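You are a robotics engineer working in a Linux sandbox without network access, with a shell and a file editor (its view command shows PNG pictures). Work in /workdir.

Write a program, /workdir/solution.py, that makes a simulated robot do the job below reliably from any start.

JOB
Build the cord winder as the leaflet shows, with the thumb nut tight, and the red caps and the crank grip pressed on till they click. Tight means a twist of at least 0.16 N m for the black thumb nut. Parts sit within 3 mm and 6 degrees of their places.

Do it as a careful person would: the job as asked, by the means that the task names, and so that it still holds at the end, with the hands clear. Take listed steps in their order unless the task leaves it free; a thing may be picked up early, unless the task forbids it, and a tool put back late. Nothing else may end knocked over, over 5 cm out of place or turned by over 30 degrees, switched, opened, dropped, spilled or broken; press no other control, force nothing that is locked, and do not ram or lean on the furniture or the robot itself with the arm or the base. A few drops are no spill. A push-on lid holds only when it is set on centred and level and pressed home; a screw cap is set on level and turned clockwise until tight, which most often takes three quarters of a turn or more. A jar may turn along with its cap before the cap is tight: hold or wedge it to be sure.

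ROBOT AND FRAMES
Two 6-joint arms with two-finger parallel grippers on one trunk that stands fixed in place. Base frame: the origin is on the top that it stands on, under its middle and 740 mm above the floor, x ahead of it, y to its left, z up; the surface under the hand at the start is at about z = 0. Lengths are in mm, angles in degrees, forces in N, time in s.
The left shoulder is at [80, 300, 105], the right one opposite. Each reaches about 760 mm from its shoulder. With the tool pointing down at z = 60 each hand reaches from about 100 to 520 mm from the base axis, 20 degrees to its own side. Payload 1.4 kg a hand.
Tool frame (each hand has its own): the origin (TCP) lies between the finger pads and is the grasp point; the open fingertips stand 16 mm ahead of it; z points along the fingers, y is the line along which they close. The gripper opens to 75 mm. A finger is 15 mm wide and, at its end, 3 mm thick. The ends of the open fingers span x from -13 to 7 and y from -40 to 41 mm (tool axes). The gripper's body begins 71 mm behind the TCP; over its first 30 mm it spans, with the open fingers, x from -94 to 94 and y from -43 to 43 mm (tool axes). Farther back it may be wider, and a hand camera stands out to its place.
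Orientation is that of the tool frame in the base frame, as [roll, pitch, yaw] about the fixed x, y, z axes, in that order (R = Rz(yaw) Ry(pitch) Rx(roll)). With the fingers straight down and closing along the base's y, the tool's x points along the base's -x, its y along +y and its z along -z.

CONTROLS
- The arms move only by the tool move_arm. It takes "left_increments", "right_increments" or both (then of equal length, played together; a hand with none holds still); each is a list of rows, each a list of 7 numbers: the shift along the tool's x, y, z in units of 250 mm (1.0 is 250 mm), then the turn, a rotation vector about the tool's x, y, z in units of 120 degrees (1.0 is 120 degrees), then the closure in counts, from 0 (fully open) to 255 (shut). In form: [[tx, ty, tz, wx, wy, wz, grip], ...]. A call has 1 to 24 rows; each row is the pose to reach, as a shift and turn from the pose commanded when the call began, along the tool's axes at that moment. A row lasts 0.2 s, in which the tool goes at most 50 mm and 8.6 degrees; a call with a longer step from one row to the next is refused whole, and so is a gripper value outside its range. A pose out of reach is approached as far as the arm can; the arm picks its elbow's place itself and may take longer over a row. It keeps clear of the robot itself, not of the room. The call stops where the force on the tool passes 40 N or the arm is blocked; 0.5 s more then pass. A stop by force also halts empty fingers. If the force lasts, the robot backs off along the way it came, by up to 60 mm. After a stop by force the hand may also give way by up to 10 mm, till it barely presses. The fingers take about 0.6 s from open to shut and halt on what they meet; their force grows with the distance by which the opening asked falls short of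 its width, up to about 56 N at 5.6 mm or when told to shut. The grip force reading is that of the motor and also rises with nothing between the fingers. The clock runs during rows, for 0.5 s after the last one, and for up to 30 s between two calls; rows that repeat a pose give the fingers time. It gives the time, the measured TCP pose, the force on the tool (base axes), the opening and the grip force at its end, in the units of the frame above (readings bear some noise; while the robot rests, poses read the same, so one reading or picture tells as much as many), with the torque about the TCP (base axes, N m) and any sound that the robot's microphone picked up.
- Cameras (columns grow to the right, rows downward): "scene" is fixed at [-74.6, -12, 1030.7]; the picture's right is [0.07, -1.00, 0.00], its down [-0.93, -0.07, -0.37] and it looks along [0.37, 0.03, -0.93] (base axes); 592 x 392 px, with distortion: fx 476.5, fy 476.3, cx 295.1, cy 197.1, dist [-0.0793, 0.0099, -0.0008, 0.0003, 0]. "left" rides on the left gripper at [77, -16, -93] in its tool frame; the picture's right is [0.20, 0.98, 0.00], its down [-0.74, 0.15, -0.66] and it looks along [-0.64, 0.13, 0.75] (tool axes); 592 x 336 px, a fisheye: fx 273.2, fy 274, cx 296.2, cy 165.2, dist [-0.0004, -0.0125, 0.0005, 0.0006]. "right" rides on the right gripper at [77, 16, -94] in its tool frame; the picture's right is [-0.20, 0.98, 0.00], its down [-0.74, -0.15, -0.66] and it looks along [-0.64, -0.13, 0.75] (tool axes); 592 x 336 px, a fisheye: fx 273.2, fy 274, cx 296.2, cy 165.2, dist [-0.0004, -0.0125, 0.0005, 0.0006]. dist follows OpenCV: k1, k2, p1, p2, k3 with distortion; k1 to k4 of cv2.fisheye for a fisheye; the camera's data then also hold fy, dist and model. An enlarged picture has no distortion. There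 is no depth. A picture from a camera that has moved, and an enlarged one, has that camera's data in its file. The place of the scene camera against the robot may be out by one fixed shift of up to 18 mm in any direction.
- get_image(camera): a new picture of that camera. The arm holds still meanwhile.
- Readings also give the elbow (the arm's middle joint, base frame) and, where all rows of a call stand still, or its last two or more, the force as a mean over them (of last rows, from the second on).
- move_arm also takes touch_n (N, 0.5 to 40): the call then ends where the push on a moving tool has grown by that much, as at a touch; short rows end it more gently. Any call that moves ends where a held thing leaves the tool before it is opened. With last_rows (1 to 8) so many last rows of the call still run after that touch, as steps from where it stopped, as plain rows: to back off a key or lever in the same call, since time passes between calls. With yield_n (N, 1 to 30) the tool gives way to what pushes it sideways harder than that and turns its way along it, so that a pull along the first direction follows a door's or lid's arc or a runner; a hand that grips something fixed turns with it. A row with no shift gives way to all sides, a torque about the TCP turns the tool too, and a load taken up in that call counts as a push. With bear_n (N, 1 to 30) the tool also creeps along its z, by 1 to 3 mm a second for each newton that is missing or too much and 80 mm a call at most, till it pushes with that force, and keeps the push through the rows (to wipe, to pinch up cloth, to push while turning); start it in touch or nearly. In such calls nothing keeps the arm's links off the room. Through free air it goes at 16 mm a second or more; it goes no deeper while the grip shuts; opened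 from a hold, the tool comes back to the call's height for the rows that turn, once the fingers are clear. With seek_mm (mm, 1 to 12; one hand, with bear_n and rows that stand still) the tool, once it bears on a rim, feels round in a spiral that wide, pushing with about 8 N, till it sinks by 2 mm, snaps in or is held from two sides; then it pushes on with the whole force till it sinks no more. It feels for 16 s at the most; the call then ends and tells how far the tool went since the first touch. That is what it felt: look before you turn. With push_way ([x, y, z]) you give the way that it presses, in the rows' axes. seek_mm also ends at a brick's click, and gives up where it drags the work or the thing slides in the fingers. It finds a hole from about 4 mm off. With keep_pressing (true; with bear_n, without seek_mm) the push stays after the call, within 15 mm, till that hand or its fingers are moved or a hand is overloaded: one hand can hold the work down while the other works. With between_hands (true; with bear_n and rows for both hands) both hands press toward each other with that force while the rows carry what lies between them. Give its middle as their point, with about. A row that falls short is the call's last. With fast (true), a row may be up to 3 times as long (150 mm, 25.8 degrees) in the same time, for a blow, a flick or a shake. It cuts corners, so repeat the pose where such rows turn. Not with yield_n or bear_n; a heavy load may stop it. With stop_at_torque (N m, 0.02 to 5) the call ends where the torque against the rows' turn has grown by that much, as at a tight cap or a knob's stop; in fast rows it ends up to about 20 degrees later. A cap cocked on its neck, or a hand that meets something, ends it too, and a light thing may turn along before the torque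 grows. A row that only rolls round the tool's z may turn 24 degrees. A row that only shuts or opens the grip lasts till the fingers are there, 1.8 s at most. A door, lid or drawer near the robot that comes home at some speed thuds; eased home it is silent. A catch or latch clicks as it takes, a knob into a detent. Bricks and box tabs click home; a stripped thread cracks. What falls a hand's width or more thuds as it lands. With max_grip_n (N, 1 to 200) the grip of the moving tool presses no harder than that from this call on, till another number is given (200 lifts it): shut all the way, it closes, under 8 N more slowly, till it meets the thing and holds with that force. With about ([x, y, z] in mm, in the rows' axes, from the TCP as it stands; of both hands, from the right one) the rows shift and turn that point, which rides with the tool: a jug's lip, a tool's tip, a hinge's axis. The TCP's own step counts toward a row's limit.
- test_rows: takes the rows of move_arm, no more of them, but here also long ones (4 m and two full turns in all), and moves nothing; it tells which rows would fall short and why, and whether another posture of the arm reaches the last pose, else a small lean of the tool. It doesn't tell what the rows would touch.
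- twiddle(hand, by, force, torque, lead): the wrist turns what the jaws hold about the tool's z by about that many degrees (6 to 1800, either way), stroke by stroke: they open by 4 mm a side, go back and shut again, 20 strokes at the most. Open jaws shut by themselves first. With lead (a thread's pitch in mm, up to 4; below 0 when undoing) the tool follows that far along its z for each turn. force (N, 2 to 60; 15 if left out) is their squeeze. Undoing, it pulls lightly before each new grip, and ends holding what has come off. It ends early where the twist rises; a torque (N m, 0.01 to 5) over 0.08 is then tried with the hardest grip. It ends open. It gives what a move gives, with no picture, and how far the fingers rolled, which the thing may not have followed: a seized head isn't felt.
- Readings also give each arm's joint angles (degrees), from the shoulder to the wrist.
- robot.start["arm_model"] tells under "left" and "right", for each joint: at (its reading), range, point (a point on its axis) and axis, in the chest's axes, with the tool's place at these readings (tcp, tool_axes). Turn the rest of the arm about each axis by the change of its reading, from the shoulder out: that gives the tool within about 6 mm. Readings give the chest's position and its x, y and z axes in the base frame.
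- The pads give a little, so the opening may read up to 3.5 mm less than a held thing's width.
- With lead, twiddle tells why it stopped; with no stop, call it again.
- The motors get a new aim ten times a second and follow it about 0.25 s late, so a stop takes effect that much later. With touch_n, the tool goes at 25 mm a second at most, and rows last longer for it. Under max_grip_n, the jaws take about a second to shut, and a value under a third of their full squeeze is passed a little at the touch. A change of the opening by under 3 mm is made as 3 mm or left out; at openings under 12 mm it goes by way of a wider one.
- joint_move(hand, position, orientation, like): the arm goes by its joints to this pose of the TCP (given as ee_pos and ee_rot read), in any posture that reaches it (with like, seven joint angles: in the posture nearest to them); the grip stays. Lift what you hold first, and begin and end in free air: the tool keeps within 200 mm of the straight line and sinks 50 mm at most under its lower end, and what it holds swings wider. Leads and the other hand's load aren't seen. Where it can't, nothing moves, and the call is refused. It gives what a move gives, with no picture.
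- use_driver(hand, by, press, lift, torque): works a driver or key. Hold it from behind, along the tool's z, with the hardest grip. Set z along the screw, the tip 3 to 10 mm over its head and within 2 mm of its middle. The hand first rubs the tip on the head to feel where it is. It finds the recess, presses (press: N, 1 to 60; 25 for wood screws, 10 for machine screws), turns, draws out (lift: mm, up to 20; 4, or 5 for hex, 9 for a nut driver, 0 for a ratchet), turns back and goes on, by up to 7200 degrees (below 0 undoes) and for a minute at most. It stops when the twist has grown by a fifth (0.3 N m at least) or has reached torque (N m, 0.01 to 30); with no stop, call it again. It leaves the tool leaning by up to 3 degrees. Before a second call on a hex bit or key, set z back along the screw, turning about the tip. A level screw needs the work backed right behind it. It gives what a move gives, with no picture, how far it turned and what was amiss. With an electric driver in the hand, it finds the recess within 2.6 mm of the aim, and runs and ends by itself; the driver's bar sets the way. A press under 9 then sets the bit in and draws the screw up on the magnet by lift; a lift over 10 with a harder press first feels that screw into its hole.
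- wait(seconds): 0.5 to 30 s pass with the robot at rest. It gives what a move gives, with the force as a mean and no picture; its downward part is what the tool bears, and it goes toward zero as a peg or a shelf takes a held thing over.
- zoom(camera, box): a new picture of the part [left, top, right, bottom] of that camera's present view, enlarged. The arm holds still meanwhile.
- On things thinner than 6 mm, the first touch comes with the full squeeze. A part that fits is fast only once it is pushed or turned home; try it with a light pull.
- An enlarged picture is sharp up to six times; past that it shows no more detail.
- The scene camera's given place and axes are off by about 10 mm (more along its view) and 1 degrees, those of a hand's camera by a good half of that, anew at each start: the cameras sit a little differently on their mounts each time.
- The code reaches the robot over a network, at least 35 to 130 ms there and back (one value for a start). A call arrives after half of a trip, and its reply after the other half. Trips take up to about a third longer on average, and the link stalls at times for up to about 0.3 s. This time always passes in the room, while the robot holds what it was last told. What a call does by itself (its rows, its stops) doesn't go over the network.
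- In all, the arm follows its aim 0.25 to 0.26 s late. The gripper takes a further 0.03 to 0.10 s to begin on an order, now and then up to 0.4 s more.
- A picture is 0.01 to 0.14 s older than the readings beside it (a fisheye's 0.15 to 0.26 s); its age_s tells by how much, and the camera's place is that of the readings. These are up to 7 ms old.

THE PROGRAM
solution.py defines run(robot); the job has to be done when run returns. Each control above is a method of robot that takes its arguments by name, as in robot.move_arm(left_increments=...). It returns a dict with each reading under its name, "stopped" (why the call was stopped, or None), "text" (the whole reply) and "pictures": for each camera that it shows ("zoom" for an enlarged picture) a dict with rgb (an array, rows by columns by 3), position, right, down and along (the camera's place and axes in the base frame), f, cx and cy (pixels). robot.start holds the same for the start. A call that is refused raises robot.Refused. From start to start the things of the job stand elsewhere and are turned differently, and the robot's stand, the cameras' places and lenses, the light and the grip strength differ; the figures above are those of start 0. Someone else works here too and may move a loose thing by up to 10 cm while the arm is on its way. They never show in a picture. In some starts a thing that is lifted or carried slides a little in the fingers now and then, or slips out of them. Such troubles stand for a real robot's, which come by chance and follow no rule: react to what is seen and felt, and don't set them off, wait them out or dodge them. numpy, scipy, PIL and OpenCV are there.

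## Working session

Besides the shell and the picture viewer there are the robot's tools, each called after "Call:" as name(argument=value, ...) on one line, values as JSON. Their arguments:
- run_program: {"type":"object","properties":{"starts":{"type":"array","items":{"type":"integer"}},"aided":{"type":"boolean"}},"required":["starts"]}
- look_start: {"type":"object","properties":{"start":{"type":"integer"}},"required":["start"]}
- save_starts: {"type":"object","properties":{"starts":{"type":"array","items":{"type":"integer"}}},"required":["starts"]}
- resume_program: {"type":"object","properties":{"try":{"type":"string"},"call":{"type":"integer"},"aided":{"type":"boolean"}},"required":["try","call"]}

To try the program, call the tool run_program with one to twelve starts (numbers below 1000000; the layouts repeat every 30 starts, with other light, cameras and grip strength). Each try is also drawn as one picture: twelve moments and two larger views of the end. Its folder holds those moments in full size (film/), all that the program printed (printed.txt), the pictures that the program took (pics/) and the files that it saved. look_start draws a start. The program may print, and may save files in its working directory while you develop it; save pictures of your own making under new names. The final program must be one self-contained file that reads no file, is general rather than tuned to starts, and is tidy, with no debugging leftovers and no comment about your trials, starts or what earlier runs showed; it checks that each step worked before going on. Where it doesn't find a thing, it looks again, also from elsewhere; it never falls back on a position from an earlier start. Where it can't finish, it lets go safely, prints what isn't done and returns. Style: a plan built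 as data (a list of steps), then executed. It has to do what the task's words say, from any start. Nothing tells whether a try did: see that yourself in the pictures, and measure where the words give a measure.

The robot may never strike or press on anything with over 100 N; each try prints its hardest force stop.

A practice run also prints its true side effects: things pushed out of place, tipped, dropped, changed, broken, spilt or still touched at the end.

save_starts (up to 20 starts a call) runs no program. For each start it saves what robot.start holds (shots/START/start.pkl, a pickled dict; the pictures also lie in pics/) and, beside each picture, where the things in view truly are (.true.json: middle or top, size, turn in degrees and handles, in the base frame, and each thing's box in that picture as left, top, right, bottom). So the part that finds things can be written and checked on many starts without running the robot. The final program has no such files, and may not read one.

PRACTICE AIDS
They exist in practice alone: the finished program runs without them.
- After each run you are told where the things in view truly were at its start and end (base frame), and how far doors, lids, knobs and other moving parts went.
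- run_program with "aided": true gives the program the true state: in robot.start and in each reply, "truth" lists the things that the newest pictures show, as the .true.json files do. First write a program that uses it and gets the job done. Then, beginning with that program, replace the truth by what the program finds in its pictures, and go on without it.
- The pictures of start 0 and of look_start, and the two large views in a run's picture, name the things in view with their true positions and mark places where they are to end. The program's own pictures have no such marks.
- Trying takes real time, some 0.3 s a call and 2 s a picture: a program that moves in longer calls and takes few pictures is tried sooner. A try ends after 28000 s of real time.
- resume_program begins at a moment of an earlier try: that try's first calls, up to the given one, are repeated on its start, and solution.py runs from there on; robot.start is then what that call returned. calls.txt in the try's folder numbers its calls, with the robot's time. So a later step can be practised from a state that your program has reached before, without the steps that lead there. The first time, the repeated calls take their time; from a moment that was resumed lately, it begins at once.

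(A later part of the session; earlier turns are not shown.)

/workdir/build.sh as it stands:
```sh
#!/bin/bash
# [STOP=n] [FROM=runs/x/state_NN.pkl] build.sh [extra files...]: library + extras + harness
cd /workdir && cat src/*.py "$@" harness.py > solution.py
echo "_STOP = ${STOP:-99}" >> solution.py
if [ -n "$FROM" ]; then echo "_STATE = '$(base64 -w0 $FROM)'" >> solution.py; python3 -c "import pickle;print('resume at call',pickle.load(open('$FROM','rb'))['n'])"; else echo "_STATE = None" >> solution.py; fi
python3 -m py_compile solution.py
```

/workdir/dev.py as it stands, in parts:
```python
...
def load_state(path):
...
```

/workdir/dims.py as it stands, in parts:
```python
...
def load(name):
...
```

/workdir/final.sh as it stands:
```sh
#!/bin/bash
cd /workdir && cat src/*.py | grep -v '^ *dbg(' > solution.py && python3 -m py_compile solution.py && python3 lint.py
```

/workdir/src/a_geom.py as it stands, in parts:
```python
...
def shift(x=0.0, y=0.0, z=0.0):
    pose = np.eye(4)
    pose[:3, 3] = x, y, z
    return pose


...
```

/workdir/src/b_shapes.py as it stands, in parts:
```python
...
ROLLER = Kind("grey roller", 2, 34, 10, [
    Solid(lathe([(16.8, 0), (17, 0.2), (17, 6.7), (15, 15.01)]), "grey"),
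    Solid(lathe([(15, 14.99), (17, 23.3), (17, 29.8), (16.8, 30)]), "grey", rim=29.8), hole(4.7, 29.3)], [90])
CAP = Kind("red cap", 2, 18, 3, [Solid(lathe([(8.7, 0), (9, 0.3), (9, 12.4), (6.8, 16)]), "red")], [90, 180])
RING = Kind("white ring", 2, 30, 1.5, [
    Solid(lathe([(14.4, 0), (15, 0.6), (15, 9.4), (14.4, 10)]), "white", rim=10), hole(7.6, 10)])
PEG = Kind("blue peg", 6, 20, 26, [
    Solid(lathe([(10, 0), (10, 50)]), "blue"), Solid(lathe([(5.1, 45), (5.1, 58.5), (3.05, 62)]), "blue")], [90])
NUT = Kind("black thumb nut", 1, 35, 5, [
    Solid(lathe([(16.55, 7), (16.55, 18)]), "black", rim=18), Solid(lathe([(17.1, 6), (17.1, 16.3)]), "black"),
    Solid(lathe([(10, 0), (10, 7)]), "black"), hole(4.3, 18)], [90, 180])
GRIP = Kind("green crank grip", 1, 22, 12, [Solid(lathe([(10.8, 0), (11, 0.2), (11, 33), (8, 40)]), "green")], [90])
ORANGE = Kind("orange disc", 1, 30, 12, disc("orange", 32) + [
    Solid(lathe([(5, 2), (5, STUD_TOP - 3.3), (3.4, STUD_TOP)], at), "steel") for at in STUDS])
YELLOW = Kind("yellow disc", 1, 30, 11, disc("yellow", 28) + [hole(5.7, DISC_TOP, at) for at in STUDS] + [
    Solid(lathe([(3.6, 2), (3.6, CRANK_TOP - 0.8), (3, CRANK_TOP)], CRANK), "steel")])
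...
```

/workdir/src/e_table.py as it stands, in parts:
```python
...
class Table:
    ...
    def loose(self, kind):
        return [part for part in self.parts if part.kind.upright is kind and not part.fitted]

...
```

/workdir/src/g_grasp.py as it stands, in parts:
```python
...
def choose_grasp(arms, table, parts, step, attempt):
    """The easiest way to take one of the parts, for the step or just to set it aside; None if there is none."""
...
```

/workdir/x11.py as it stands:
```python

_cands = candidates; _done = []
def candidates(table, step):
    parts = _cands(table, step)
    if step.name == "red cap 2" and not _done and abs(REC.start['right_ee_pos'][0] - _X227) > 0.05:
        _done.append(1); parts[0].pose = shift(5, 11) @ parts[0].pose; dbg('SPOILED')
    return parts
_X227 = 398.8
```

Call:
run_program(starts=[227,317,347])

```text
start 227: the program ran to its end; ended at 202 s after 165 calls; force stops 0; side effects: none; picture: runs/062_start227/film.png
truly, at the start (base frame, mm): orange disc middle [191.0, 142.0, 16.0], turned -100.0 degrees; yellow disc middle [301.0, -315.0, 14.0], turned -116.0 degrees; white ring middle [440.0, 59.0, 5.0], turned -109.0 degrees; white ring middle [494.0, -38.0, 5.0], turned -81.0 degrees; blue peg middle [416.0, 282.0, 31.0], turned -110.0 degrees; blue peg middle [379.0, 205.0, 31.0], turned -66.0 degrees; blue peg middle [350.0, 122.0, 31.0], turned -64.0 degrees; blue peg middle [450.0, 161.0, 31.0], turned -72.0 degrees; blue peg middle [447.0, 219.0, 31.0], turned -78.0 degrees; blue peg middle [499.0, 99.0, 31.0], turned -112.0 degrees; grey roller middle [437.0, -263.0, 15.0], turned -107.0 degrees; grey roller middle [468.0, -320.0, 15.0], turned -93.0 degrees; black thumb nut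 middle [493.0, -99.0, 9.0], turned -84.0 degrees; green crank grip middle [493.0, -146.0, 20.0], turned -80.0 degrees; red cap middle [599.0, -173.0, 8.0], turned -122.0 degrees; red cap middle [519.0, -267.0, 8.0], turned -111.0 degrees
truly, at the end (base frame, mm): orange disc middle [191.0, 142.0, 16.0], turned -100.0 degrees; yellow disc middle [301.0, -315.0, 14.0], turned -116.0 degrees; white ring middle [440.0, 59.0, 5.0], turned -109.0 degrees; white ring middle [494.0, -38.0, 5.0], turned -81.0 degrees; blue peg middle [416.0, 282.0, 31.0], turned -110.0 degrees; blue peg middle [379.0, 205.0, 31.0], turned -66.0 degrees; blue peg middle [350.0, 122.0, 31.0], turned -64.0 degrees; blue peg middle [450.0, 161.0, 31.0], turned -72.0 degrees; blue peg middle [447.0, 219.0, 31.0], turned -78.0 degrees; blue peg middle [499.0, 99.0, 31.0], turned -112.0 degrees; grey roller middle [312.0, -145.0, 61.0], turned -101.0 degrees; grey roller middle [354.0, -145.0, 61.0], turned -73.0 degrees; black thumb nut middle [493.0, -99.0, 9.0], turned -84.0 degrees; green crank grip middle [493.0, -146.0, 20.0], turned -80.0 degrees; red cap middle [312.0, -145.0, 85.0], turned -155.0 degrees; red cap middle [354.0, -145.0, 85.0], turned -88.0 degrees
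grey roller 1: the grey roller isn't where it was

start 317: the program ran to its end; ended at 189 s after 161 calls; force stops 0; side effects: none; picture: runs/062_start317/film.png
truly, at the start (base frame, mm): orange disc middle [191.0, 142.0, 16.0], turned -100.0 degrees; yellow disc middle [301.0, -315.0, 14.0], turned -116.0 degrees; white ring middle [440.0, 59.0, 5.0], turned -109.0 degrees; white ring middle [494.0, -38.0, 5.0], turned -81.0 degrees; blue peg middle [416.0, 282.0, 31.0], turned -110.0 degrees; blue peg middle [379.0, 205.0, 31.0], turned -66.0 degrees; blue peg middle [350.0, 122.0, 31.0], turned -64.0 degrees; blue peg middle [450.0, 161.0, 31.0], turned -72.0 degrees; blue peg middle [447.0, 219.0, 31.0], turned -78.0 degrees; blue peg middle [499.0, 99.0, 31.0], turned -112.0 degrees; grey roller middle [437.0, -263.0, 15.0], turned -107.0 degrees; grey roller middle [468.0, -320.0, 15.0], turned -93.0 degrees; black thumb nut middle [493.0, -99.0, 9.0], turned -84.0 degrees; green crank grip middle [493.0, -146.0, 20.0], turned -80.0 degrees; red cap middle [519.0, -267.0, 8.0], turned -111.0 degrees; leaflet middle [647.0, 72.0, 133.0], turned -88.0 degrees
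truly, at the end (base frame, mm): orange disc middle [191.0, 142.0, 16.0], turned -100.0 degrees; yellow disc middle [301.0, -315.0, 14.0], turned -116.0 degrees; white ring middle [440.0, 59.0, 5.0], turned -109.0 degrees; white ring middle [494.0, -38.0, 5.0], turned -81.0 degrees; blue peg middle [416.0, 282.0, 31.0], turned -110.0 degrees; blue peg middle [379.0, 205.0, 31.0], turned -66.0 degrees; blue peg middle [350.0, 122.0, 31.0], turned -64.0 degrees; blue peg middle [450.0, 161.0, 31.0], turned -72.0 degrees; blue peg middle [447.0, 219.0, 31.0], turned -78.0 degrees; blue peg middle [499.0, 99.0, 31.0], turned -112.0 degrees; grey roller middle [354.0, -145.0, 61.0], turned -86.0 degrees; grey roller middle [312.0, -145.0, 61.0], turned -80.0 degrees; black thumb nut middle [493.0, -99.0, 9.0], turned -84.0 degrees; green crank grip middle [493.0, -146.0, 20.0], turned -80.0 degrees; red cap middle [312.0, -145.0, 85.0], turned -156.0 degrees; red cap middle [354.0, -145.0, 85.0], turned -88.0 degrees

start 347: the program ran to its end; ended at 212 s after 181 calls; force stops 0; side effects: none; picture: runs/062_start347/film.png
truly, at the start (base frame, mm): orange disc middle [191.0, 142.0, 16.0], turned -100.0 degrees; yellow disc middle [301.0, -315.0, 14.0], turned -116.0 degrees; white ring middle [440.0, 59.0, 5.0], turned -109.0 degrees; white ring middle [494.0, -38.0, 5.0], turned -81.0 degrees; blue peg middle [416.0, 282.0, 31.0], turned -110.0 degrees; blue peg middle [379.0, 205.0, 31.0], turned -66.0 degrees; blue peg middle [350.0, 122.0, 31.0], turned -64.0 degrees; blue peg middle [450.0, 161.0, 31.0], turned -72.0 degrees; blue peg middle [447.0, 219.0, 31.0], turned -78.0 degrees; blue peg middle [499.0, 99.0, 31.0],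 turned -112.0 degrees; grey roller middle [437.0, -263.0, 15.0], turned -107.0 degrees; grey roller middle [468.0, -320.0, 15.0], turned -93.0 degrees; black thumb nut middle [493.0, -99.0, 9.0], turned -84.0 degrees; green crank grip middle [493.0, -146.0, 20.0], turned -80.0 degrees; red cap middle [599.0, -173.0, 8.0], turned -122.0 degrees; red cap middle [519.0, -267.0, 8.0], turned -111.0 degrees
truly, at the end (base frame, mm): orange disc middle [191.0, 142.0, 16.0], turned -100.0 degrees; yellow disc middle [301.0, -315.0, 14.0], turned -116.0 degrees; white ring middle [440.0, 59.0, 5.0], turned -109.0 degrees; white ring middle [494.0, -38.0, 5.0], turned -81.0 degrees; blue peg middle [416.0, 282.0, 31.0], turned -110.0 degrees; blue peg middle [379.0, 205.0, 31.0], turned -66.0 degrees; blue peg middle [350.0, 122.0, 31.0], turned -64.0 degrees; blue peg middle [450.0, 161.0, 31.0], turned -72.0 degrees; blue peg middle [447.0, 219.0, 31.0], turned -78.0 degrees; blue peg middle [499.0, 99.0, 31.0], turned -112.0 degrees; grey roller middle [354.0, -145.0, 61.0], turned -85.0 degrees; grey roller middle [312.0, -145.0, 61.0], turned -87.0 degrees; black thumb nut middle [493.0, -99.0, 9.0], turned -84.0 degrees; green crank grip middle [493.0, -146.0, 20.0], turned -80.0 degrees; red cap middle [312.0, -145.0, 85.0], turned -157.0 degrees; red cap middle [354.0, -145.0, 85.0], turned -88.0 degrees
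grey roller 2: the grey roller isn't where it was
```

```bash
cd /workdir && for d in runs/062*; do echo == $d; grep -A14 -m1 "state 3 saved" $d/out.txt | cut -c1-170; done
```

```text
== runs/062_start227
[130 157] state 3 saved at call 130
[131 157] STEP red cap 2 right [ 269.07 -114.46] tilt 41 bearings 63 31 rating -8.6
[134 162] sight red cap [0.38 3.74 2.52] merit 0.69 q 0.80
[136 164] sight red cap [-3.51 -1.43  4.75] merit 0.58 q 0.42
[136 164] rival 0 [ 265.95 -112.15    4.48] -0 0.58
[138 167] closed 17.1 [1.51 0.89 0.07]
[140 168] held q 0.75 change [-0.2  -0.89  0.8 ] [ 0.16 -0.31 -0.23] at [ 8.12  0.14 18.9 ] lean 0.4 w 17.1
[142 173] held q 0.75 change [ 0.12 -0.02  0.14] [ 0.01 -0.    0.01] at [ 8.24  0.12 19.05] lean 0.1 w 16.8
[142 173] fixture q 0.80 n 411 [ 0.46  1.09 -0.32] [ 0.25 -0.41  0.42]
[144 175] held q 0.78 change [-0.08 -0.03 -0.09] [ 0.07 -0.    0.07] at [ 8.16  0.09 18.95] lean 0.1 w 16.8
[144 175] fixture q 0.71 n 572 [1.77 0.33 0.25] [-0.24  0.06 -0.37]
[144 175] miss [-2.17  0.34] gap 5.6
[146 177] held q 0.79 change [ 0.01 -0.05  0.01] [ 0.  0. -0.] at [ 8.17  0.04 18.96] lean 0.7 w 16.8
[146 177] fixture q 0.67 n 563 [ 0.13 -0.2  -0.09] [-0.17  0.01 -0.2 ]
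[146 177] miss [0.51 0.56] gap 6.9
== runs/062_start317
[130 150] state 3 saved at call 130
[131 150] STEP red cap 2 right [ 274.9  -111.24] tilt 41 bearings 63 31 rating -15.7
[134 154] sight red cap [-6.15 -0.96  4.86] merit 0.75 q 0.86
[136 156] sight red cap [-3.17 -1.1   5.37] merit 0.73 q 0.78
[140 160] closed 16.8 [ 0.3  -0.47  2.48]
[142 162] held q 0.62 change [-0.76 -0.26  0.81] [ 0.03  0.55 -0.29] at [ 7.71  0.31 21.95] lean 0.6 w 16.8
[144 166] held q 0.82 change [0.08 0.01 0.09] [-0.01 -0.   -0.01] at [ 7.79  0.32 22.04] lean 0.4 w 16.8
[144 166] fixture q 0.81 n 425 [0.52 1.27 0.57] [ 0.12 -0.36  0.37]
[146 168] held q 0.83 change [-0.06 -0.1  -0.08] [-0.05 -0.   -0.06] at [ 7.73  0.22 21.96] lean 0.3 w 16.8
[146 168] fixture q 0.75 n 590 [ 1.14  0.26 -0.59] [-0.12  0.21 -0.2 ]
[146 168] miss [-2.39  0.08] gap 7.4
[148 170] held q 0.77 change [ 0.02 -0.02  0.02] [-0.02 -0.   -0.03] at [ 7.75  0.2  21.97] lean 0.6 w 16.8
[148 170] fixture q 0.75 n 598 [0.2  0.25 0.13] [-0.04 -0.12 -0.16]
[148 170] miss [-0.58 -0.13] gap 8.2
[149 172] PLUNGE red cap 2 86.2 [5.08 2.45 1.54] F [-2.8, -1.4, 3.8] BLOCKED
== runs/062_start347
[135 156] state 3 saved at call 135
[136 156] STEP red cap 2 right [ 266.53 -113.05] tilt 41 bearings 63 31 rating -8.7
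[139 161] sight red cap [3.24 3.16 2.79] merit 0.70 q 0.81
[139 161] sight green crank grip [0.9  2.57 3.28] merit 0.20 q 0.78
[141 163] sight red cap [-3.9  -3.76  5.77] merit 0.59 q 0.69
[143 165] closed 16.8 [-0.48  0.41 -0.3 ]
[145 167] held q 0.67 change [-0.3   0.92  1.3 ] [-0.12  0.09 -0.09] at [ 6.72  0.29 20.04] lean 0.6 w 16.8
[147 172] held q 0.83 change [ 0.06 -0.01  0.07] [ 0.03 -0.    0.03] at [ 6.78  0.28 20.11] lean 0.4 w 16.8
[147 172] fixture q 0.82 n 407 [0.87 1.11 0.53] [ 0.18 -0.39  0.41]
[149 173] held q 0.75 change [-0.02 -0.07 -0.04] [-0.01 -0.   -0.01] at [ 6.76  0.2  20.07] lean 0.4 w 16.8
[149 173] fixture q 0.65 n 595 [-0.58 -0.01  0.32] [-0.19  0.01 -0.23]
[149 173] miss [ 1.23 -0.03] gap 6.7
[151 175] held q 0.78 change [ 0.01 -0.03  0.01] [-0.08  0.   -0.1 ] at [ 6.77  0.17 20.07] lean 0.3 w 16.8
[151 175] fixture q 0.67 n 598 [-0.17 -0.16 -0.01] [-0.09 -0.   -0.09]
[151 175] miss [1.14 0.01] gap 6.4
```

```bash
cd /workdir && sed -i 's/^_X227 = .*/_X227 = 0/' x11.py && STOP=4 ./build.sh x11.py; nproc; cat > marg.py <<'E'
from dev import *
import multiprocessing as mp
best={}
for p in sorted(glob.glob('/workdir/runs/0[3-6]*/state_00.pkl')):
    n=int(p.split('start')[1].split('/')[0]); 
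    try: S=pickle.load(open(p,'rb'))
    except Exception: continue
    if len(S['parts'])==16 and len(S['arms'][0]['calibration'])==17 and S['leaflet'] is not None: best[n%30]=p
def job(l):
    arms,table=load_state(best[l]); out=[]
    order=[ROLLER,CAP,RING,ORANGE,PEG,YELLOW,NUT,GRIP]
    for kind in order:
        while table.loose(kind):
            g=choose_grasp(arms,table,table.loose(kind),None,0)
            part=g.part if g else table.loose(kind)[0]
            if not g or g.rating<-4:
                pose=part.pose; rs=[]
                for dx,dy in ((8,0),(-8,0),(0,8),(0,-8)):
                    part.pose=shift(dx,dy)@pose; h=choose_grasp(arms,table,[part],None,0); rs.append(round(h.rating) if h else None)
                out.append(f'{l} {kind.name} {pose[:2,3]} {g and round(g.rating,1)} tilt {g and g.tilt} {rs}')
            table.parts.remove(part)
    return out
if __name__=='__main__':
    print(sorted(best))
    with mp.Pool() as P:
        for o in P.imap(job,sorted(best)): print('\n'.join(o),end='\n'*bool(o),flush=True)
E
OMP_NUM_THREADS=1 timeout 550 python3 marg.py
```

```text
2
[0, 1, 2, 3, 4, 5, 6, 7, 8, 9, 10, 11, 12, 14, 16, 17, 20, 21, 22, 23, 24, 25, 26, 27, 28, 29]
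17 red cap [ 266.53 -113.05] -8.7 tilt 41 [-13, -8, None, -7]
20 white ring [205.69  49.62] -4.0 tilt 27 [-4, -4, -4, -4]
```

Call:
run_program(starts=[317,347])

```text
start 317: the program ran to its end; ended at 186 s after 159 calls; force stops 0; side effects: none; picture: runs/063_start317/film.png
truly, at the start (base frame, mm): orange disc middle [191.0, 142.0, 16.0], turned -100.0 degrees; yellow disc middle [301.0, -315.0, 14.0], turned -116.0 degrees; white ring middle [440.0, 59.0, 5.0], turned -109.0 degrees; white ring middle [494.0, -38.0, 5.0], turned -81.0 degrees; blue peg middle [416.0, 282.0, 31.0], turned -110.0 degrees; blue peg middle [379.0, 205.0, 31.0], turned -66.0 degrees; blue peg middle [350.0, 122.0, 31.0], turned -64.0 degrees; blue peg middle [450.0, 161.0, 31.0], turned -72.0 degrees; blue peg middle [447.0, 219.0, 31.0], turned -78.0 degrees; blue peg middle [499.0, 99.0, 31.0], turned -112.0 degrees; grey roller middle [437.0, -263.0, 15.0], turned -107.0 degrees; grey roller middle [468.0, -320.0, 15.0], turned -93.0 degrees; black thumb nut middle [493.0, -99.0, 9.0], turned -84.0 degrees; green crank grip middle [493.0, -146.0, 20.0], turned -80.0 degrees; red cap middle [519.0, -267.0, 8.0], turned -111.0 degrees; leaflet middle [647.0, 72.0, 133.0], turned -88.0 degrees
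truly, at the end (base frame, mm): orange disc middle [191.0, 142.0, 16.0], turned -100.0 degrees; yellow disc middle [301.0, -315.0, 14.0], turned -116.0 degrees; white ring middle [440.0, 59.0, 5.0], turned -109.0 degrees; white ring middle [494.0, -38.0, 5.0], turned -81.0 degrees; blue peg middle [416.0, 282.0, 31.0], turned -110.0 degrees; blue peg middle [379.0, 205.0, 31.0], turned -66.0 degrees; blue peg middle [350.0, 122.0, 31.0], turned -64.0 degrees; blue peg middle [450.0, 161.0, 31.0], turned -72.0 degrees; blue peg middle [447.0, 219.0, 31.0], turned -78.0 degrees; blue peg middle [499.0, 99.0, 31.0], turned -112.0 degrees; grey roller middle [354.0, -145.0, 61.0], turned -86.0 degrees; grey roller middle [312.0, -145.0, 61.0], turned -70.0 degrees; black thumb nut middle [493.0, -99.0, 9.0], turned -84.0 degrees; green crank grip middle [493.0, -146.0, 20.0], turned -80.0 degrees; red cap middle [312.0, -145.0, 85.0], turned -135.0 degrees; red cap middle [354.0, -145.0, 85.0], turned -88.0 degrees
red cap 2: no hand can take the red cap where it seems to be

start 347: the program ran to its end; ended at 205 s after 182 calls; force stops 0; side effects: none; picture: runs/063_start347/film.png
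truly, at the start (base frame, mm): orange disc middle [191.0, 142.0, 16.0], turned -100.0 degrees; yellow disc middle [301.0, -315.0, 14.0], turned -116.0 degrees; white ring middle [440.0, 59.0, 5.0], turned -109.0 degrees; white ring middle [494.0, -38.0, 5.0], turned -81.0 degrees; blue peg middle [416.0, 282.0, 31.0], turned -110.0 degrees; blue peg middle [379.0, 205.0, 31.0], turned -66.0 degrees; blue peg middle [350.0, 122.0, 31.0], turned -64.0 degrees; blue peg middle [450.0, 161.0, 31.0], turned -72.0 degrees; blue peg middle [447.0, 219.0, 31.0], turned -78.0 degrees; blue peg middle [499.0, 99.0, 31.0], turned -112.0 degrees; grey roller middle [437.0, -263.0, 15.0], turned -107.0 degrees; grey roller middle [468.0, -320.0, 15.0], turned -93.0 degrees; black thumb nut middle [493.0, -99.0, 9.0], turned -84.0 degrees; green crank grip middle [493.0, -146.0, 20.0], turned -80.0 degrees; red cap middle [599.0, -173.0, 8.0], turned -122.0 degrees; red cap middle [519.0, -267.0, 8.0], turned -111.0 degrees
truly, at the end (base frame, mm): orange disc middle [191.0, 142.0, 16.0], turned -100.0 degrees; yellow disc middle [301.0, -315.0, 14.0], turned -116.0 degrees; white ring middle [440.0, 59.0, 5.0], turned -109.0 degrees; white ring middle [494.0, -38.0, 5.0], turned -81.0 degrees; blue peg middle [416.0, 282.0, 31.0], turned -110.0 degrees; blue peg middle [379.0, 205.0, 31.0], turned -66.0 degrees; blue peg middle [350.0, 122.0, 31.0], turned -64.0 degrees; blue peg middle [450.0, 161.0, 31.0], turned -72.0 degrees; blue peg middle [447.0, 219.0, 31.0], turned -78.0 degrees; blue peg middle [499.0, 99.0, 31.0], turned -112.0 degrees; grey roller middle [354.0, -145.0, 61.0], turned -87.0 degrees; grey roller middle [312.0, -145.0, 61.0], turned -81.0 degrees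; black thumb nut middle [493.0, -99.0, 9.0], turned -84.0 degrees; green crank grip middle [493.0, -146.0, 20.0], turned -80.0 degrees; red cap middle [312.0, -145.0, 85.0], turned -135.0 degrees; red cap middle [354.0, -145.0, 85.0], turned -89.0 degrees
grey roller 2: the grey roller isn't where it was
red cap 2: no hand can take the red cap where it seems to be
```

```bash
cd /workdir && for d in runs/063*; do echo == $d; grep -A12 -m1 "state 3 saved" $d/out.txt | cut -c1-170; done
```

```text
== runs/063_start317
[129 148] state 3 saved at call 129
[129 148] SPOILED
[129 148] TROUBLE no hand can take the red cap where it seems to be 
[129 148] state 3 saved at call 129
[132 152] red cap 0.41 [ 264. -114.    0.] [ 269.98 -113.59] 0.6 
[133 152] STEP red cap 2 right [ 269.98 -113.59] tilt 41 bearings 63 51 rating -7.4
[136 156] sight red cap [-1.22  1.21  2.46] merit 0.76 q 0.85
[138 158] sight red cap [-3.44 -1.24  4.69] merit 0.64 q 0.55
[138 158] rival 0 [ 266.35 -112.2     3.88] -0 0.65
[141 162] closed 16.8 [-0.17 -1.47  0.61]
[143 164] held q 0.81 change [-0.35 -0.52  0.65] [ 0.   -0.53 -0.1 ] at [ 5.94 -0.01 21.12] lean 0.5 w 16.8
[145 168] held q 0.77 change [ 0.08 -0.01  0.1 ] [ 0.01 -0.    0.02] at [ 6.02 -0.02 21.22] lean 0.4 w 16.8
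[145 168] fixture q 0.77 n 479 [-0.26  0.59  0.99] [ 0.15 -0.08  0.32]
== runs/063_start347
[141 158] state 3 saved at call 141
[141 158] SPOILED
[141 158] TROUBLE no hand can take the red cap where it seems to be 
[141 158] state 3 saved at call 141
[144 162] red cap 0.39 [ 264. -111.    0.] [ 270.51 -112.96] 0.58 
[145 162] STEP red cap 2 right [ 270.51 -112.96] tilt 41 bearings 63 51 rating -8.6
[148 166] sight red cap [-0.84  2.84  2.75] merit 0.74 q 0.84
[148 166] sight green crank grip [1.07 6.72 2.21] merit 0.20 q 0.68
[150 168] sight red cap [-4.23 -2.83  5.69] merit 0.65 q 0.58
[150 168] rival 0 [ 266.46 -111.48    4.81] -0 0.65
[154 173] closed 16.8 [-0.64  0.66 -2.34]
[156 175]    slid? q 0.81
[156 175] held q 0.81 change [-1.49  0.77  2.95] [ 0.48 -1.41 -0.23] at [ 4.19 -0.16 20.08] lean 1.2 w 16.8
```

```bash
cd /workdir && ./final.sh && cp -r src old/src_v12 && cp solution.py old/solution_v12.py && diff old/solution_v11.py solution.py; awk 'length>120' solution.py | wc -l
```

```text
2278 lines
unused globals []
unused attrs set()
unused locals pegs_upright {'attempt'}
unused locals tighten {'attempt'}
unused locals crank_to_front {'attempt'}
unused locals mask {'weight'}
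1251c1251
< FAIR_MERIT = 0.22
---
> FAIR_MERIT, GOOD_MERIT = 0.22, 0.5
1555,1556c1555,1556
<     rough = along_sight(view.camera, found.middle, part.pose[2, 3] - found.pose[2, 3]) @ found.pose
<     best = 0.42, rough if found.merit > FAIR_MERIT else None
---
>     rise = 0 if found.merit > GOOD_MERIT else part.pose[2, 3] - found.pose[2, 3]
>     best = 0.42, along_sight(view.camera, found.middle, rise) @ found.pose if found.merit > FAIR_MERIT else None
1718c1718,1719
<         raise Trouble(f"no hand can take the {parts[0].kind.name}")
---
>         table.lose(parts[0])
>         raise Trouble(f"no hand can take the {parts[0].kind.name} where it seems to be")
0
```

Call:
run_program(starts=[370,371,372,373,374,375,376,377,378,379])

```text
start 370: the program ran to its end; ended at 943 s after 623 calls; force stops 0; side effects: none; picture: runs/064_start370/film.png
truly, at the start (base frame, mm): orange disc middle [289.0, 231.0, 16.0], turned -86.0 degrees; yellow disc middle [285.0, -308.0, 14.0], turned -115.0 degrees; white ring middle [491.0, 70.0, 5.0], turned -101.0 degrees; white ring middle [432.0, 59.0, 5.0], turned -90.0 degrees; blue peg middle [547.0, 222.0, 31.0], turned -81.0 degrees; blue peg middle [445.0, 221.0, 31.0], turned -116.0 degrees; blue peg middle [402.0, 185.0, 31.0], turned -123.0 degrees; blue peg middle [485.0, 230.0, 31.0], turned -94.0 degrees; blue peg middle [424.0, 128.0, 31.0], turned -116.0 degrees; blue peg middle [382.0, 110.0, 31.0], turned -80.0 degrees; grey roller middle [507.0, -174.0, 15.0], turned -67.0 degrees; grey roller middle [437.0, -284.0, 15.0], turned -110.0 degrees; black thumb nut middle [493.0, -76.0, 9.0], turned -78.0 degrees; green crank grip middle [423.0, -209.0, 20.0], turned -99.0 degrees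; red cap middle [491.0, -233.0, 8.0], turned -89.0 degrees; red cap middle [571.0, -333.0, 8.0], turned -63.0 degrees
truly, at the end (base frame, mm): orange disc middle [333.0, -5.0, 46.0], turned -89.0 degrees; yellow disc middle [333.0, -5.0, 102.0], turned -90.0 degrees; white ring middle [333.0, -5.0, 121.0], turned -121.0 degrees; white ring middle [333.0, -5.0, 25.0], turned -107.0 degrees; blue peg middle [288.0, 20.0, 69.0], turned -166.0 degrees; blue peg middle [378.0, 21.0, 69.0], turned -168.0 degrees; blue peg middle [334.0, -57.0, 69.0], turned -168.0 degrees; blue peg middle [333.0, 47.0, 69.0], turned -101.0 degrees; blue peg middle [289.0, -32.0, 69.0], turned -139.0 degrees; blue peg middle [379.0, -31.0, 69.0], turned -56.0 degrees; grey roller middle [312.0, -145.0, 61.0], turned -71.0 degrees; grey roller middle [354.0, -145.0, 61.0], turned -84.0 degrees; black thumb nut middle [333.0, -5.0, 136.0], turned -87.0 degrees; green crank grip middle [273.0, -6.0, 116.0], turned -59.0 degrees; red cap middle [354.0, -145.0, 85.0], turned -70.0 degrees; red cap middle [312.0, -145.0, 85.0], turned -15.0 degrees
orange disc: the left arm was stopped: stopped in row 5 (left hand): the held thing left the tool; the commanded pose is now the measured one
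The cord winder is built.

start 371: the program ran to its end; ended at 866 s after 564 calls; force stops 0; side effects: none; picture: runs/064_start371/film.png
truly, at the start (base frame, mm): orange disc middle [262.0, 203.0, 16.0], turned -103.0 degrees; yellow disc middle [272.0, -289.0, 14.0], turned -89.0 degrees; white ring middle [384.0, 133.0, 5.0], turned -91.0 degrees; white ring middle [462.0, 6.0, 5.0], turned -106.0 degrees; blue peg middle [459.0, 241.0, 31.0], turned -114.0 degrees; blue peg middle [417.0, 248.0, 31.0], turned -121.0 degrees; blue peg middle [510.0, 85.0, 31.0], turned -105.0 degrees; blue peg middle [434.0, 186.0, 31.0], turned -70.0 degrees; blue peg middle [516.0, 169.0, 31.0], turned -92.0 degrees; blue peg middle [463.0, 133.0, 31.0], turned -123.0 degrees; grey roller middle [460.0, -230.0, 15.0], turned -94.0 degrees; grey roller middle [395.0, -279.0, 15.0], turned -102.0 degrees; black thumb nut middle [437.0, -112.0, 9.0], turned -87.0 degrees; green crank grip middle [487.0, -167.0, 20.0], turned -82.0 degrees; red cap middle [532.0, -244.0, 8.0], turned -94.0 degrees; red cap middle [584.0, -259.0, 8.0], turned -122.0 degrees
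truly, at the end (base frame, mm): orange disc middle [333.0, -4.0, 46.0], turned 150.0 degrees; yellow disc middle [333.0, -4.0, 102.0], turned -91.0 degrees; white ring middle [333.0, -5.0, 121.0], turned -171.0 degrees; white ring middle [333.0, -5.0, 25.0], turned -116.0 degrees; blue peg middle [378.0, -30.0, 69.0], turned 124.0 degrees; blue peg middle [333.0, -56.0, 69.0], turned -179.0 degrees; blue peg middle [333.0, 47.0, 69.0], turned -167.0 degrees; blue peg middle [288.0, -31.0, 69.0], turned -174.0 degrees; blue peg middle [378.0, 22.0, 69.0], turned -157.0 degrees; blue peg middle [288.0, 21.0, 69.0], turned 146.0 degrees; grey roller middle [312.0, -145.0, 61.0], turned -93.0 degrees; grey roller middle [354.0, -145.0, 61.0], turned -78.0 degrees; black thumb nut middle [333.0, -5.0, 136.0], turned -96.0 degrees; green crank grip middle [273.0, -4.0, 116.0], turned -114.0 degrees; red cap middle [354.0, -145.0, 85.0], turned -74.0 degrees; red cap middle [312.0, -145.0, 85.0], turned -86.0 degrees
The cord winder is built.

start 372: the program ran to its end; ended at 905 s after 599 calls; force stops 0; side effects: none; picture: runs/064_start372/film.png
truly, at the start (base frame, mm): orange disc middle [253.0, 195.0, 16.0], turned -101.0 degrees; yellow disc middle [250.0, -352.0, 14.0], turned -122.0 degrees; white ring middle [463.0, 66.0, 5.0], turned -103.0 degrees; white ring middle [450.0, 1.0, 5.0], turned -106.0 degrees; blue peg middle [398.0, 306.0, 31.0], turned -82.0 degrees; blue peg middle [446.0, 204.0, 31.0], turned -82.0 degrees; blue peg middle [403.0, 130.0, 31.0], turned -59.0 degrees; blue peg middle [491.0, 300.0, 31.0], turned -81.0 degrees; blue peg middle [461.0, 113.0, 31.0], turned -118.0 degrees; blue peg middle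 [447.0, 164.0, 31.0], turned -82.0 degrees; grey roller middle [395.0, -222.0, 15.0], turned -90.0 degrees; grey roller middle [413.0, -339.0, 15.0], turned -95.0 degrees; black thumb nut middle [489.0, -119.0, 9.0], turned -98.0 degrees; green crank grip middle [498.0, -170.0, 20.0], turned -84.0 degrees; red cap middle [468.0, -304.0, 8.0], turned -126.0 degrees; red cap middle [454.0, -203.0, 8.0], turned -77.0 degrees
truly, at the end (base frame, mm): orange disc middle [334.0, -5.0, 46.0], turned -89.0 degrees; yellow disc middle [333.0, -5.0, 102.0], turned -89.0 degrees; white ring middle [333.0, -5.0, 121.0], turned -136.0 degrees; white ring middle [333.0, -5.0, 25.0], turned -123.0 degrees; blue peg middle [379.0, -30.0, 69.0], turned -89.0 degrees; blue peg middle [378.0, 22.0, 69.0], turned -141.0 degrees; blue peg middle [335.0, -57.0, 69.0], turned -93.0 degrees; blue peg middle [333.0, 47.0, 69.0], turned -96.0 degrees; blue peg middle [288.0, 20.0, 69.0], turned 174.0 degrees; blue peg middle [289.0, -32.0, 69.0], turned -110.0 degrees; grey roller middle [354.0, -145.0, 61.0], turned -104.0 degrees; grey roller middle [312.0, -145.0, 61.0], turned -77.0 degrees; black thumb nut middle [333.0, -5.0, 136.0], turned -104.0 degrees; green crank grip middle [273.0, -6.0, 116.0], turned -46.0 degrees; red cap middle [312.0, -145.0, 85.0], turned -93.0 degrees; red cap middle [354.0, -145.0, 85.0], turned -64.0 degrees
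yellow disc: the right arm was stopped: stopped in row 5 (right hand): the held thing left the tool; the commanded pose is now the measured one
The cord winder is built.

start 373: the program ran to its end; ended at 1165 s after 995 calls; force stops 0; side effects: none; picture: runs/064_start373/film.png
truly, at the start (base frame, mm): orange disc middle [308.0, 242.0, 16.0], turned -82.0 degrees; yellow disc middle [273.0, -357.0, 14.0], turned -54.0 degrees; white ring middle [512.0, 24.0, 5.0], turned -112.0 degrees; white ring middle [450.0, 58.0, 5.0], turned -89.0 degrees; blue peg middle [425.0, 291.0, 31.0], turned -113.0 degrees; blue peg middle [375.0, 123.0, 31.0], turned -60.0 degrees; blue peg middle [503.0, 81.0, 31.0], turned -126.0 degrees; blue peg middle [483.0, 256.0, 31.0], turned -79.0 degrees; blue peg middle [423.0, 124.0, 31.0], turned -119.0 degrees; blue peg middle [425.0, 171.0, 31.0], turned -91.0 degrees; grey roller middle [467.0, -258.0, 15.0], turned -75.0 degrees; grey roller middle [433.0, -350.0, 15.0], turned -87.0 degrees; black thumb nut middle [462.0, -116.0, 9.0], turned -77.0 degrees; green crank grip middle [513.0, -108.0, 20.0], turned -73.0 degrees; red cap middle [479.0, -175.0, 8.0], turned -100.0 degrees; red cap middle [421.0, -237.0, 8.0], turned -95.0 degrees
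truly, at the end (base frame, mm): orange disc middle [333.0, -5.0, 46.0], turned -87.0 degrees; yellow disc middle [273.0, -357.0, 14.0], turned -54.0 degrees; white ring middle [512.0, 24.0, 5.0], turned -112.0 degrees; white ring middle [333.0, -5.0, 25.0], turned -102.0 degrees; blue peg middle [138.0, -138.0, 10.0], turned 44.0 degrees; blue peg middle [379.0, -28.0, 69.0], turned -24.0 degrees; blue peg middle [286.0, 19.0, 69.0], turned -126.0 degrees; blue peg middle [330.0, 47.0, 69.0], turned -82.0 degrees; blue peg middle [289.0, -33.0, 69.0], turned -173.0 degrees; blue peg middle [376.0, 24.0, 69.0], turned -123.0 degrees; grey roller middle [312.0, -145.0, 61.0], turned -68.0 degrees; grey roller middle [354.0, -145.0, 61.0], turned -49.0 degrees; black thumb nut middle [462.0, -116.0, 9.0], turned -77.0 degrees; green crank grip middle [513.0, -108.0, 20.0], turned -73.0 degrees; red cap middle [312.0, -145.0, 85.0], turned -83.0 degrees; red cap middle [354.0, -145.0, 85.0], turned -76.0 degrees
blue peg 6: a blue peg doesn't stand on its stud
blue peg 2: no blue peg is to be found
blue peg 2: no blue peg is to be found
blue peg 2: no blue peg is to be found
blue peg 2: no blue peg is to be found
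blue peg 2: no blue peg is to be found
blue peg 2: no blue peg is to be found
blue peg 2: no blue peg is to be found
blue peg 2: no blue peg is to be found
blue peg 2: no blue peg is to be found
blue peg 2: no blue peg is to be found
Not done: blue peg 2, all pegs upright, yellow disc, upper white ring, thumb nut on the shaft, thumb nut tight, green crank grip, crank to the front

start 374: the program ran to its end; ended at 891 s after 595 calls; force stops 0; side effects: none; picture: runs/064_start374/film.png
truly, at the start (base frame, mm): orange disc middle [270.0, 211.0, 16.0], turned -65.0 degrees; yellow disc middle [254.0, -352.0, 14.0], turned -88.0 degrees; white ring middle [450.0, 35.0, 5.0], turned -72.0 degrees; white ring middle [445.0, -38.0, 5.0], turned -95.0 degrees; blue peg middle [457.0, 227.0, 31.0], turned -90.0 degrees; blue peg middle [403.0, 110.0, 31.0], turned -94.0 degrees; blue peg middle [500.0, 15.0, 31.0], turned -86.0 degrees; blue peg middle [501.0, 271.0, 31.0], turned -110.0 degrees; blue peg middle [460.0, 173.0, 31.0], turned -105.0 degrees; blue peg middle [449.0, 108.0, 31.0], turned -83.0 degrees; grey roller middle [522.0, -170.0, 15.0], turned -51.0 degrees; grey roller middle [423.0, -355.0, 15.0], turned -96.0 degrees; black thumb nut middle [473.0, -89.0, 9.0], turned -90.0 degrees; green crank grip middle [444.0, -196.0, 20.0], turned -109.0 degrees; red cap middle [545.0, -233.0, 8.0], turned -103.0 degrees; red cap middle [389.0, -224.0, 8.0], turned -123.0 degrees
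truly, at the end (base frame, mm): orange disc middle [333.0, -5.0, 46.0], turned -148.0 degrees; yellow disc middle [333.0, -5.0, 102.0], turned -89.0 degrees; white ring middle [333.0, -5.0, 121.0], turned -148.0 degrees; white ring middle [333.0, -5.0, 25.0], turned -81.0 degrees; blue peg middle [288.0, -32.0, 69.0], turned 158.0 degrees; blue peg middle [334.0, -57.0, 69.0], turned -128.0 degrees; blue peg middle [331.0, 47.0, 69.0], turned -144.0 degrees; blue peg middle [377.0, 23.0, 69.0], turned 171.0 degrees; blue peg middle [378.0, -29.0, 69.0], turned 142.0 degrees; blue peg middle [287.0, 20.0, 69.0], turned -171.0 degrees; grey roller middle [312.0, -145.0, 61.0], turned -55.0 degrees; grey roller middle [354.0, -145.0, 61.0], turned -57.0 degrees; black thumb nut middle [333.0, -5.0, 136.0], turned -98.0 degrees; green crank grip middle [273.0, -5.0, 116.0], turned -139.0 degrees; red cap middle [312.0, -145.0, 85.0], turned -78.0 degrees; red cap middle [354.0, -145.0, 85.0], turned -105.0 degrees
The cord winder is built.

start 375: the program ran to its end; ended at 915 s after 612 calls; force stops 0; side effects: none; picture: runs/064_start375/film.png
truly, at the start (base frame, mm): orange disc middle [225.0, 213.0, 16.0], turned -128.0 degrees; yellow disc middle [292.0, -306.0, 14.0], turned -80.0 degrees; white ring middle [428.0, 81.0, 5.0], turned -127.0 degrees; white ring middle [452.0, -8.0, 5.0], turned -76.0 degrees; blue peg middle [432.0, 296.0, 31.0], turned -91.0 degrees; blue peg middle [435.0, 224.0, 31.0], turned -110.0 degrees; blue peg middle [512.0, 68.0, 31.0], turned -88.0 degrees; blue peg middle [393.0, 137.0, 31.0], turned -103.0 degrees; blue peg middle [490.0, 251.0, 31.0], turned -90.0 degrees; blue peg middle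 [502.0, -14.0, 31.0], turned -66.0 degrees; grey roller middle [429.0, -216.0, 15.0], turned -99.0 degrees; grey roller middle [436.0, -377.0, 15.0], turned -87.0 degrees; black thumb nut middle [486.0, -92.0, 9.0], turned -60.0 degrees; green crank grip middle [429.0, -167.0, 20.0], turned -94.0 degrees; red cap middle [483.0, -146.0, 8.0], turned -69.0 degrees; red cap middle [500.0, -351.0, 8.0], turned -117.0 degrees
truly, at the end (base frame, mm): orange disc middle [333.0, -5.0, 46.0], turned 149.0 degrees; yellow disc middle [333.0, -5.0, 102.0], turned -90.0 degrees; white ring middle [333.0, -5.0, 25.0], turned -146.0 degrees; white ring middle [333.0, -5.0, 121.0], turned -172.0 degrees; blue peg middle [287.0, -30.0, 69.0], turned 140.0 degrees; blue peg middle [377.0, -32.0, 69.0], turned 137.0 degrees; blue peg middle [378.0, 20.0, 69.0], turned -131.0 degrees; blue peg middle [332.0, -57.0, 69.0], turned -156.0 degrees; blue peg middle [288.0, 22.0, 69.0], turned 167.0 degrees; blue peg middle [334.0, 47.0, 69.0], turned -108.0 degrees; grey roller middle [354.0, -145.0, 61.0], turned -84.0 degrees; grey roller middle [312.0, -145.0, 61.0], turned -63.0 degrees; black thumb nut middle [333.0, -5.0, 136.0], turned -68.0 degrees; green crank grip middle [273.0, -4.0, 116.0], turned -135.0 degrees; red cap middle [312.0, -145.0, 85.0], turned -67.0 degrees; red cap middle [354.0, -145.0, 85.0], turned -82.0 degrees
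orange disc: the left arm was stopped: stopped in row 5 (left hand): the held thing left the tool; the commanded pose is now the measured one
The cord winder is built.

start 376: the program ran to its end; ended at 870 s after 581 calls; force stops 0; side effects: none; picture: runs/064_start376/film.png
truly, at the start (base frame, mm): orange disc middle [293.0, 233.0, 16.0], turned -122.0 degrees; yellow disc middle [230.0, -324.0, 14.0], turned -112.0 degrees; white ring middle [508.0, -25.0, 5.0], turned -99.0 degrees; white ring middle [461.0, 32.0, 5.0], turned -92.0 degrees; blue peg middle [428.0, 259.0, 31.0], turned -78.0 degrees; blue peg middle [462.0, 179.0, 31.0], turned -65.0 degrees; blue peg middle [454.0, 137.0, 31.0], turned -94.0 degrees; blue peg middle [572.0, 182.0, 31.0], turned -106.0 degrees; blue peg middle [514.0, 235.0, 31.0], turned -66.0 degrees; blue peg middle [532.0, 156.0, 31.0], turned -112.0 degrees; grey roller middle [448.0, -236.0, 15.0], turned -71.0 degrees; grey roller middle [385.0, -358.0, 15.0], turned -111.0 degrees; black thumb nut middle [465.0, -89.0, 9.0], turned -71.0 degrees; green crank grip middle [384.0, -253.0, 20.0], turned -123.0 degrees; red cap middle [397.0, -306.0, 8.0], turned -86.0 degrees; red cap middle [436.0, -355.0, 8.0], turned -110.0 degrees
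truly, at the end (base frame, mm): orange disc middle [333.0, -5.0, 46.0], turned 151.0 degrees; yellow disc middle [333.0, -5.0, 102.0], turned -90.0 degrees; white ring middle [333.0, -5.0, 121.0], turned -151.0 degrees; white ring middle [333.0, -5.0, 25.0], turned -107.0 degrees; blue peg middle [334.0, -57.0, 69.0], turned -136.0 degrees; blue peg middle [289.0, -32.0, 69.0], turned -169.0 degrees; blue peg middle [379.0, -31.0, 69.0], turned 159.0 degrees; blue peg middle [333.0, 47.0, 69.0], turned 177.0 degrees; blue peg middle [288.0, 20.0, 69.0], turned -172.0 degrees; blue peg middle [378.0, 21.0, 69.0], turned -177.0 degrees; grey roller middle [312.0, -145.0, 61.0], turned -70.0 degrees; grey roller middle [354.0, -145.0, 61.0], turned -74.0 degrees; black thumb nut middle [333.0, -5.0, 136.0], turned -74.0 degrees; green crank grip middle [273.0, -5.0, 116.0], turned -146.0 degrees; red cap middle [354.0, -145.0, 85.0], turned -55.0 degrees; red cap middle [312.0, -145.0, 85.0], turned -68.0 degrees
grey roller 2: the grey roller isn't where it was
The cord winder is built.

start 377: the program ran to its end; ended at 882 s after 584 calls; force stops 0; side effects: none; picture: runs/064_start377/film.png
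truly, at the start (base frame, mm): orange disc middle [191.0, 142.0, 16.0], turned -100.0 degrees; yellow disc middle [301.0, -315.0, 14.0], turned -116.0 degrees; white ring middle [440.0, 59.0, 5.0], turned -109.0 degrees; white ring middle [494.0, -38.0, 5.0], turned -81.0 degrees; blue peg middle [416.0, 282.0, 31.0], turned -110.0 degrees; blue peg middle [379.0, 205.0, 31.0], turned -66.0 degrees; blue peg middle [350.0, 122.0, 31.0], turned -64.0 degrees; blue peg middle [450.0, 161.0, 31.0], turned -72.0 degrees; blue peg middle [447.0, 219.0, 31.0], turned -78.0 degrees; blue peg middle [499.0, 99.0, 31.0], turned -112.0 degrees; grey roller middle [437.0, -263.0, 15.0], turned -107.0 degrees; grey roller middle [468.0, -320.0, 15.0], turned -93.0 degrees; black thumb nut middle [493.0, -99.0, 9.0], turned -84.0 degrees; green crank grip middle [493.0, -146.0, 20.0], turned -80.0 degrees; red cap middle [599.0, -173.0, 8.0], turned -122.0 degrees; red cap middle [519.0, -267.0, 8.0], turned -111.0 degrees
truly, at the end (base frame, mm): orange disc middle [333.0, -5.0, 46.0], turned -151.0 degrees; yellow disc middle [333.0, -5.0, 102.0], turned -91.0 degrees; white ring middle [333.0, -5.0, 25.0], turned -125.0 degrees; white ring middle [333.0, -5.0, 121.0], turned -74.0 degrees; blue peg middle [379.0, 21.0, 69.0], turned -180.0 degrees; blue peg middle [378.0, -32.0, 69.0], turned -55.0 degrees; blue peg middle [333.0, -57.0, 69.0], turned -94.0 degrees; blue peg middle [334.0, 47.0, 69.0], turned -74.0 degrees; blue peg middle [288.0, -30.0, 69.0], turned -121.0 degrees; blue peg middle [289.0, 22.0, 69.0], turned -117.0 degrees; grey roller middle [354.0, -145.0, 61.0], turned -88.0 degrees; grey roller middle [312.0, -145.0, 61.0], turned -70.0 degrees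; black thumb nut middle [333.0, -5.0, 136.0], turned -91.0 degrees; green crank grip middle [273.0, -4.0, 116.0], turned -50.0 degrees; red cap middle [312.0, -145.0, 85.0], turned -156.0 degrees; red cap middle [354.0, -145.0, 85.0], turned -88.0 degrees
orange disc: the orange disc has been moved
The cord winder is built.

start 378: the program ran to its end; ended at 901 s after 580 calls; force stops 0; side effects: none; picture: runs/064_start378/film.png
truly, at the start (base frame, mm): orange disc middle [196.0, 143.0, 16.0], turned -60.0 degrees; yellow disc middle [202.0, -321.0, 14.0], turned -90.0 degrees; white ring middle [507.0, 18.0, 5.0], turned -106.0 degrees; white ring middle [447.0, 20.0, 5.0], turned -124.0 degrees; blue peg middle [374.0, 136.0, 31.0], turned -112.0 degrees; blue peg middle [382.0, 208.0, 31.0], turned -98.0 degrees; blue peg middle [514.0, 85.0, 31.0], turned -68.0 degrees; blue peg middle [475.0, 317.0, 31.0], turned -82.0 degrees; blue peg middle [468.0, 252.0, 31.0], turned -81.0 degrees; blue peg middle [486.0, 191.0, 31.0], turned -69.0 degrees; grey roller middle [427.0, -266.0, 15.0], turned -104.0 degrees; grey roller middle [404.0, -342.0, 15.0], turned -70.0 degrees; black thumb nut middle [500.0, -74.0, 9.0], turned -68.0 degrees; green crank grip middle [488.0, -190.0, 20.0], turned -124.0 degrees; red cap middle [443.0, -211.0, 8.0], turned -110.0 degrees; red cap middle [524.0, -274.0, 8.0], turned -104.0 degrees
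truly, at the end (base frame, mm): orange disc middle [333.0, -5.0, 46.0], turned 151.0 degrees; yellow disc middle [333.0, -5.0, 102.0], turned -91.0 degrees; white ring middle [333.0, -5.0, 121.0], turned 127.0 degrees; white ring middle [333.0, -5.0, 25.0], turned -149.0 degrees; blue peg middle [288.0, 20.0, 69.0], turned 96.0 degrees; blue peg middle [289.0, -32.0, 69.0], turned 151.0 degrees; blue peg middle [378.0, 21.0, 69.0], turned 106.0 degrees; blue peg middle [333.0, 47.0, 69.0], turned 105.0 degrees; blue peg middle [334.0, -57.0, 69.0], turned 102.0 degrees; blue peg middle [379.0, -31.0, 69.0], turned 171.0 degrees; grey roller middle [312.0, -145.0, 61.0], turned -98.0 degrees; grey roller middle [354.0, -145.0, 61.0], turned -34.0 degrees; black thumb nut middle [333.0, -5.0, 136.0], turned -61.0 degrees; green crank grip middle [273.0, -5.0, 116.0], turned 140.0 degrees; red cap middle [354.0, -145.0, 85.0], turned -95.0 degrees; red cap middle [312.0, -145.0, 85.0], turned -73.0 degrees
The cord winder is built.

start 379: the program ran to its end; ended at 905 s after 590 calls; force stops 0; side effects: none; picture: runs/064_start379/film.png
truly, at the start (base frame, mm): orange disc middle [327.0, 195.0, 16.0], turned -97.0 degrees; yellow disc middle [270.0, -335.0, 14.0], turned -111.0 degrees; white ring middle [442.0, 52.0, 5.0], turned -81.0 degrees; white ring middle [435.0, -26.0, 5.0], turned -77.0 degrees; blue peg middle [462.0, 233.0, 31.0], turned -82.0 degrees; blue peg middle [451.0, 195.0, 31.0], turned -85.0 degrees; blue peg middle [453.0, 150.0, 31.0], turned -82.0 degrees; blue peg middle [478.0, 276.0, 31.0], turned -88.0 degrees; blue peg middle [514.0, 200.0, 31.0], turned -114.0 degrees; blue peg middle [503.0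, 0.0, 31.0], turned -87.0 degrees; grey roller middle [505.0, -148.0, 15.0], turned -83.0 degrees; grey roller middle [565.0, -294.0, 15.0], turned -101.0 degrees; black thumb nut middle [449.0, -82.0, 9.0], turned -109.0 degrees; green crank grip middle [408.0, -235.0, 20.0], turned -94.0 degrees; red cap middle [430.0, -326.0, 8.0], turned -100.0 degrees; red cap middle [509.0, -218.0, 8.0], turned -78.0 degrees
truly, at the end (base frame, mm): orange disc middle [333.0, -5.0, 46.0], turned -149.0 degrees; yellow disc middle [333.0, -5.0, 102.0], turned -90.0 degrees; white ring middle [333.0, -6.0, 25.0], turned -95.0 degrees; white ring middle [333.0, -5.0, 121.0], turned -66.0 degrees; blue peg middle [334.0, -57.0, 69.0], turned -137.0 degrees; blue peg middle [379.0, -31.0, 69.0], turned -78.0 degrees; blue peg middle [289.0, -32.0, 69.0], turned -108.0 degrees; blue peg middle [378.0, 21.0, 69.0], turned -158.0 degrees; blue peg middle [333.0, 47.0, 69.0], turned -125.0 degrees; blue peg middle [288.0, 20.0, 69.0], turned -79.0 degrees; grey roller middle [354.0, -145.0, 61.0], turned -74.0 degrees; grey roller middle [312.0, -145.0, 61.0], turned -80.0 degrees; black thumb nut middle [333.0, -5.0, 136.0], turned -130.0 degrees; green crank grip middle [273.0, -5.0, 116.0], turned -53.0 degrees; red cap middle [354.0, -145.0, 85.0], turned -70.0 degrees; red cap middle [312.0, -145.0, 85.0], turned -56.0 degrees
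yellow disc: the right arm was stopped: stopped in row 5 (right hand): the held thing left the tool; the commanded pose is now the measured one
yellow disc: the yellow disc has been moved
The cord winder is built.
```

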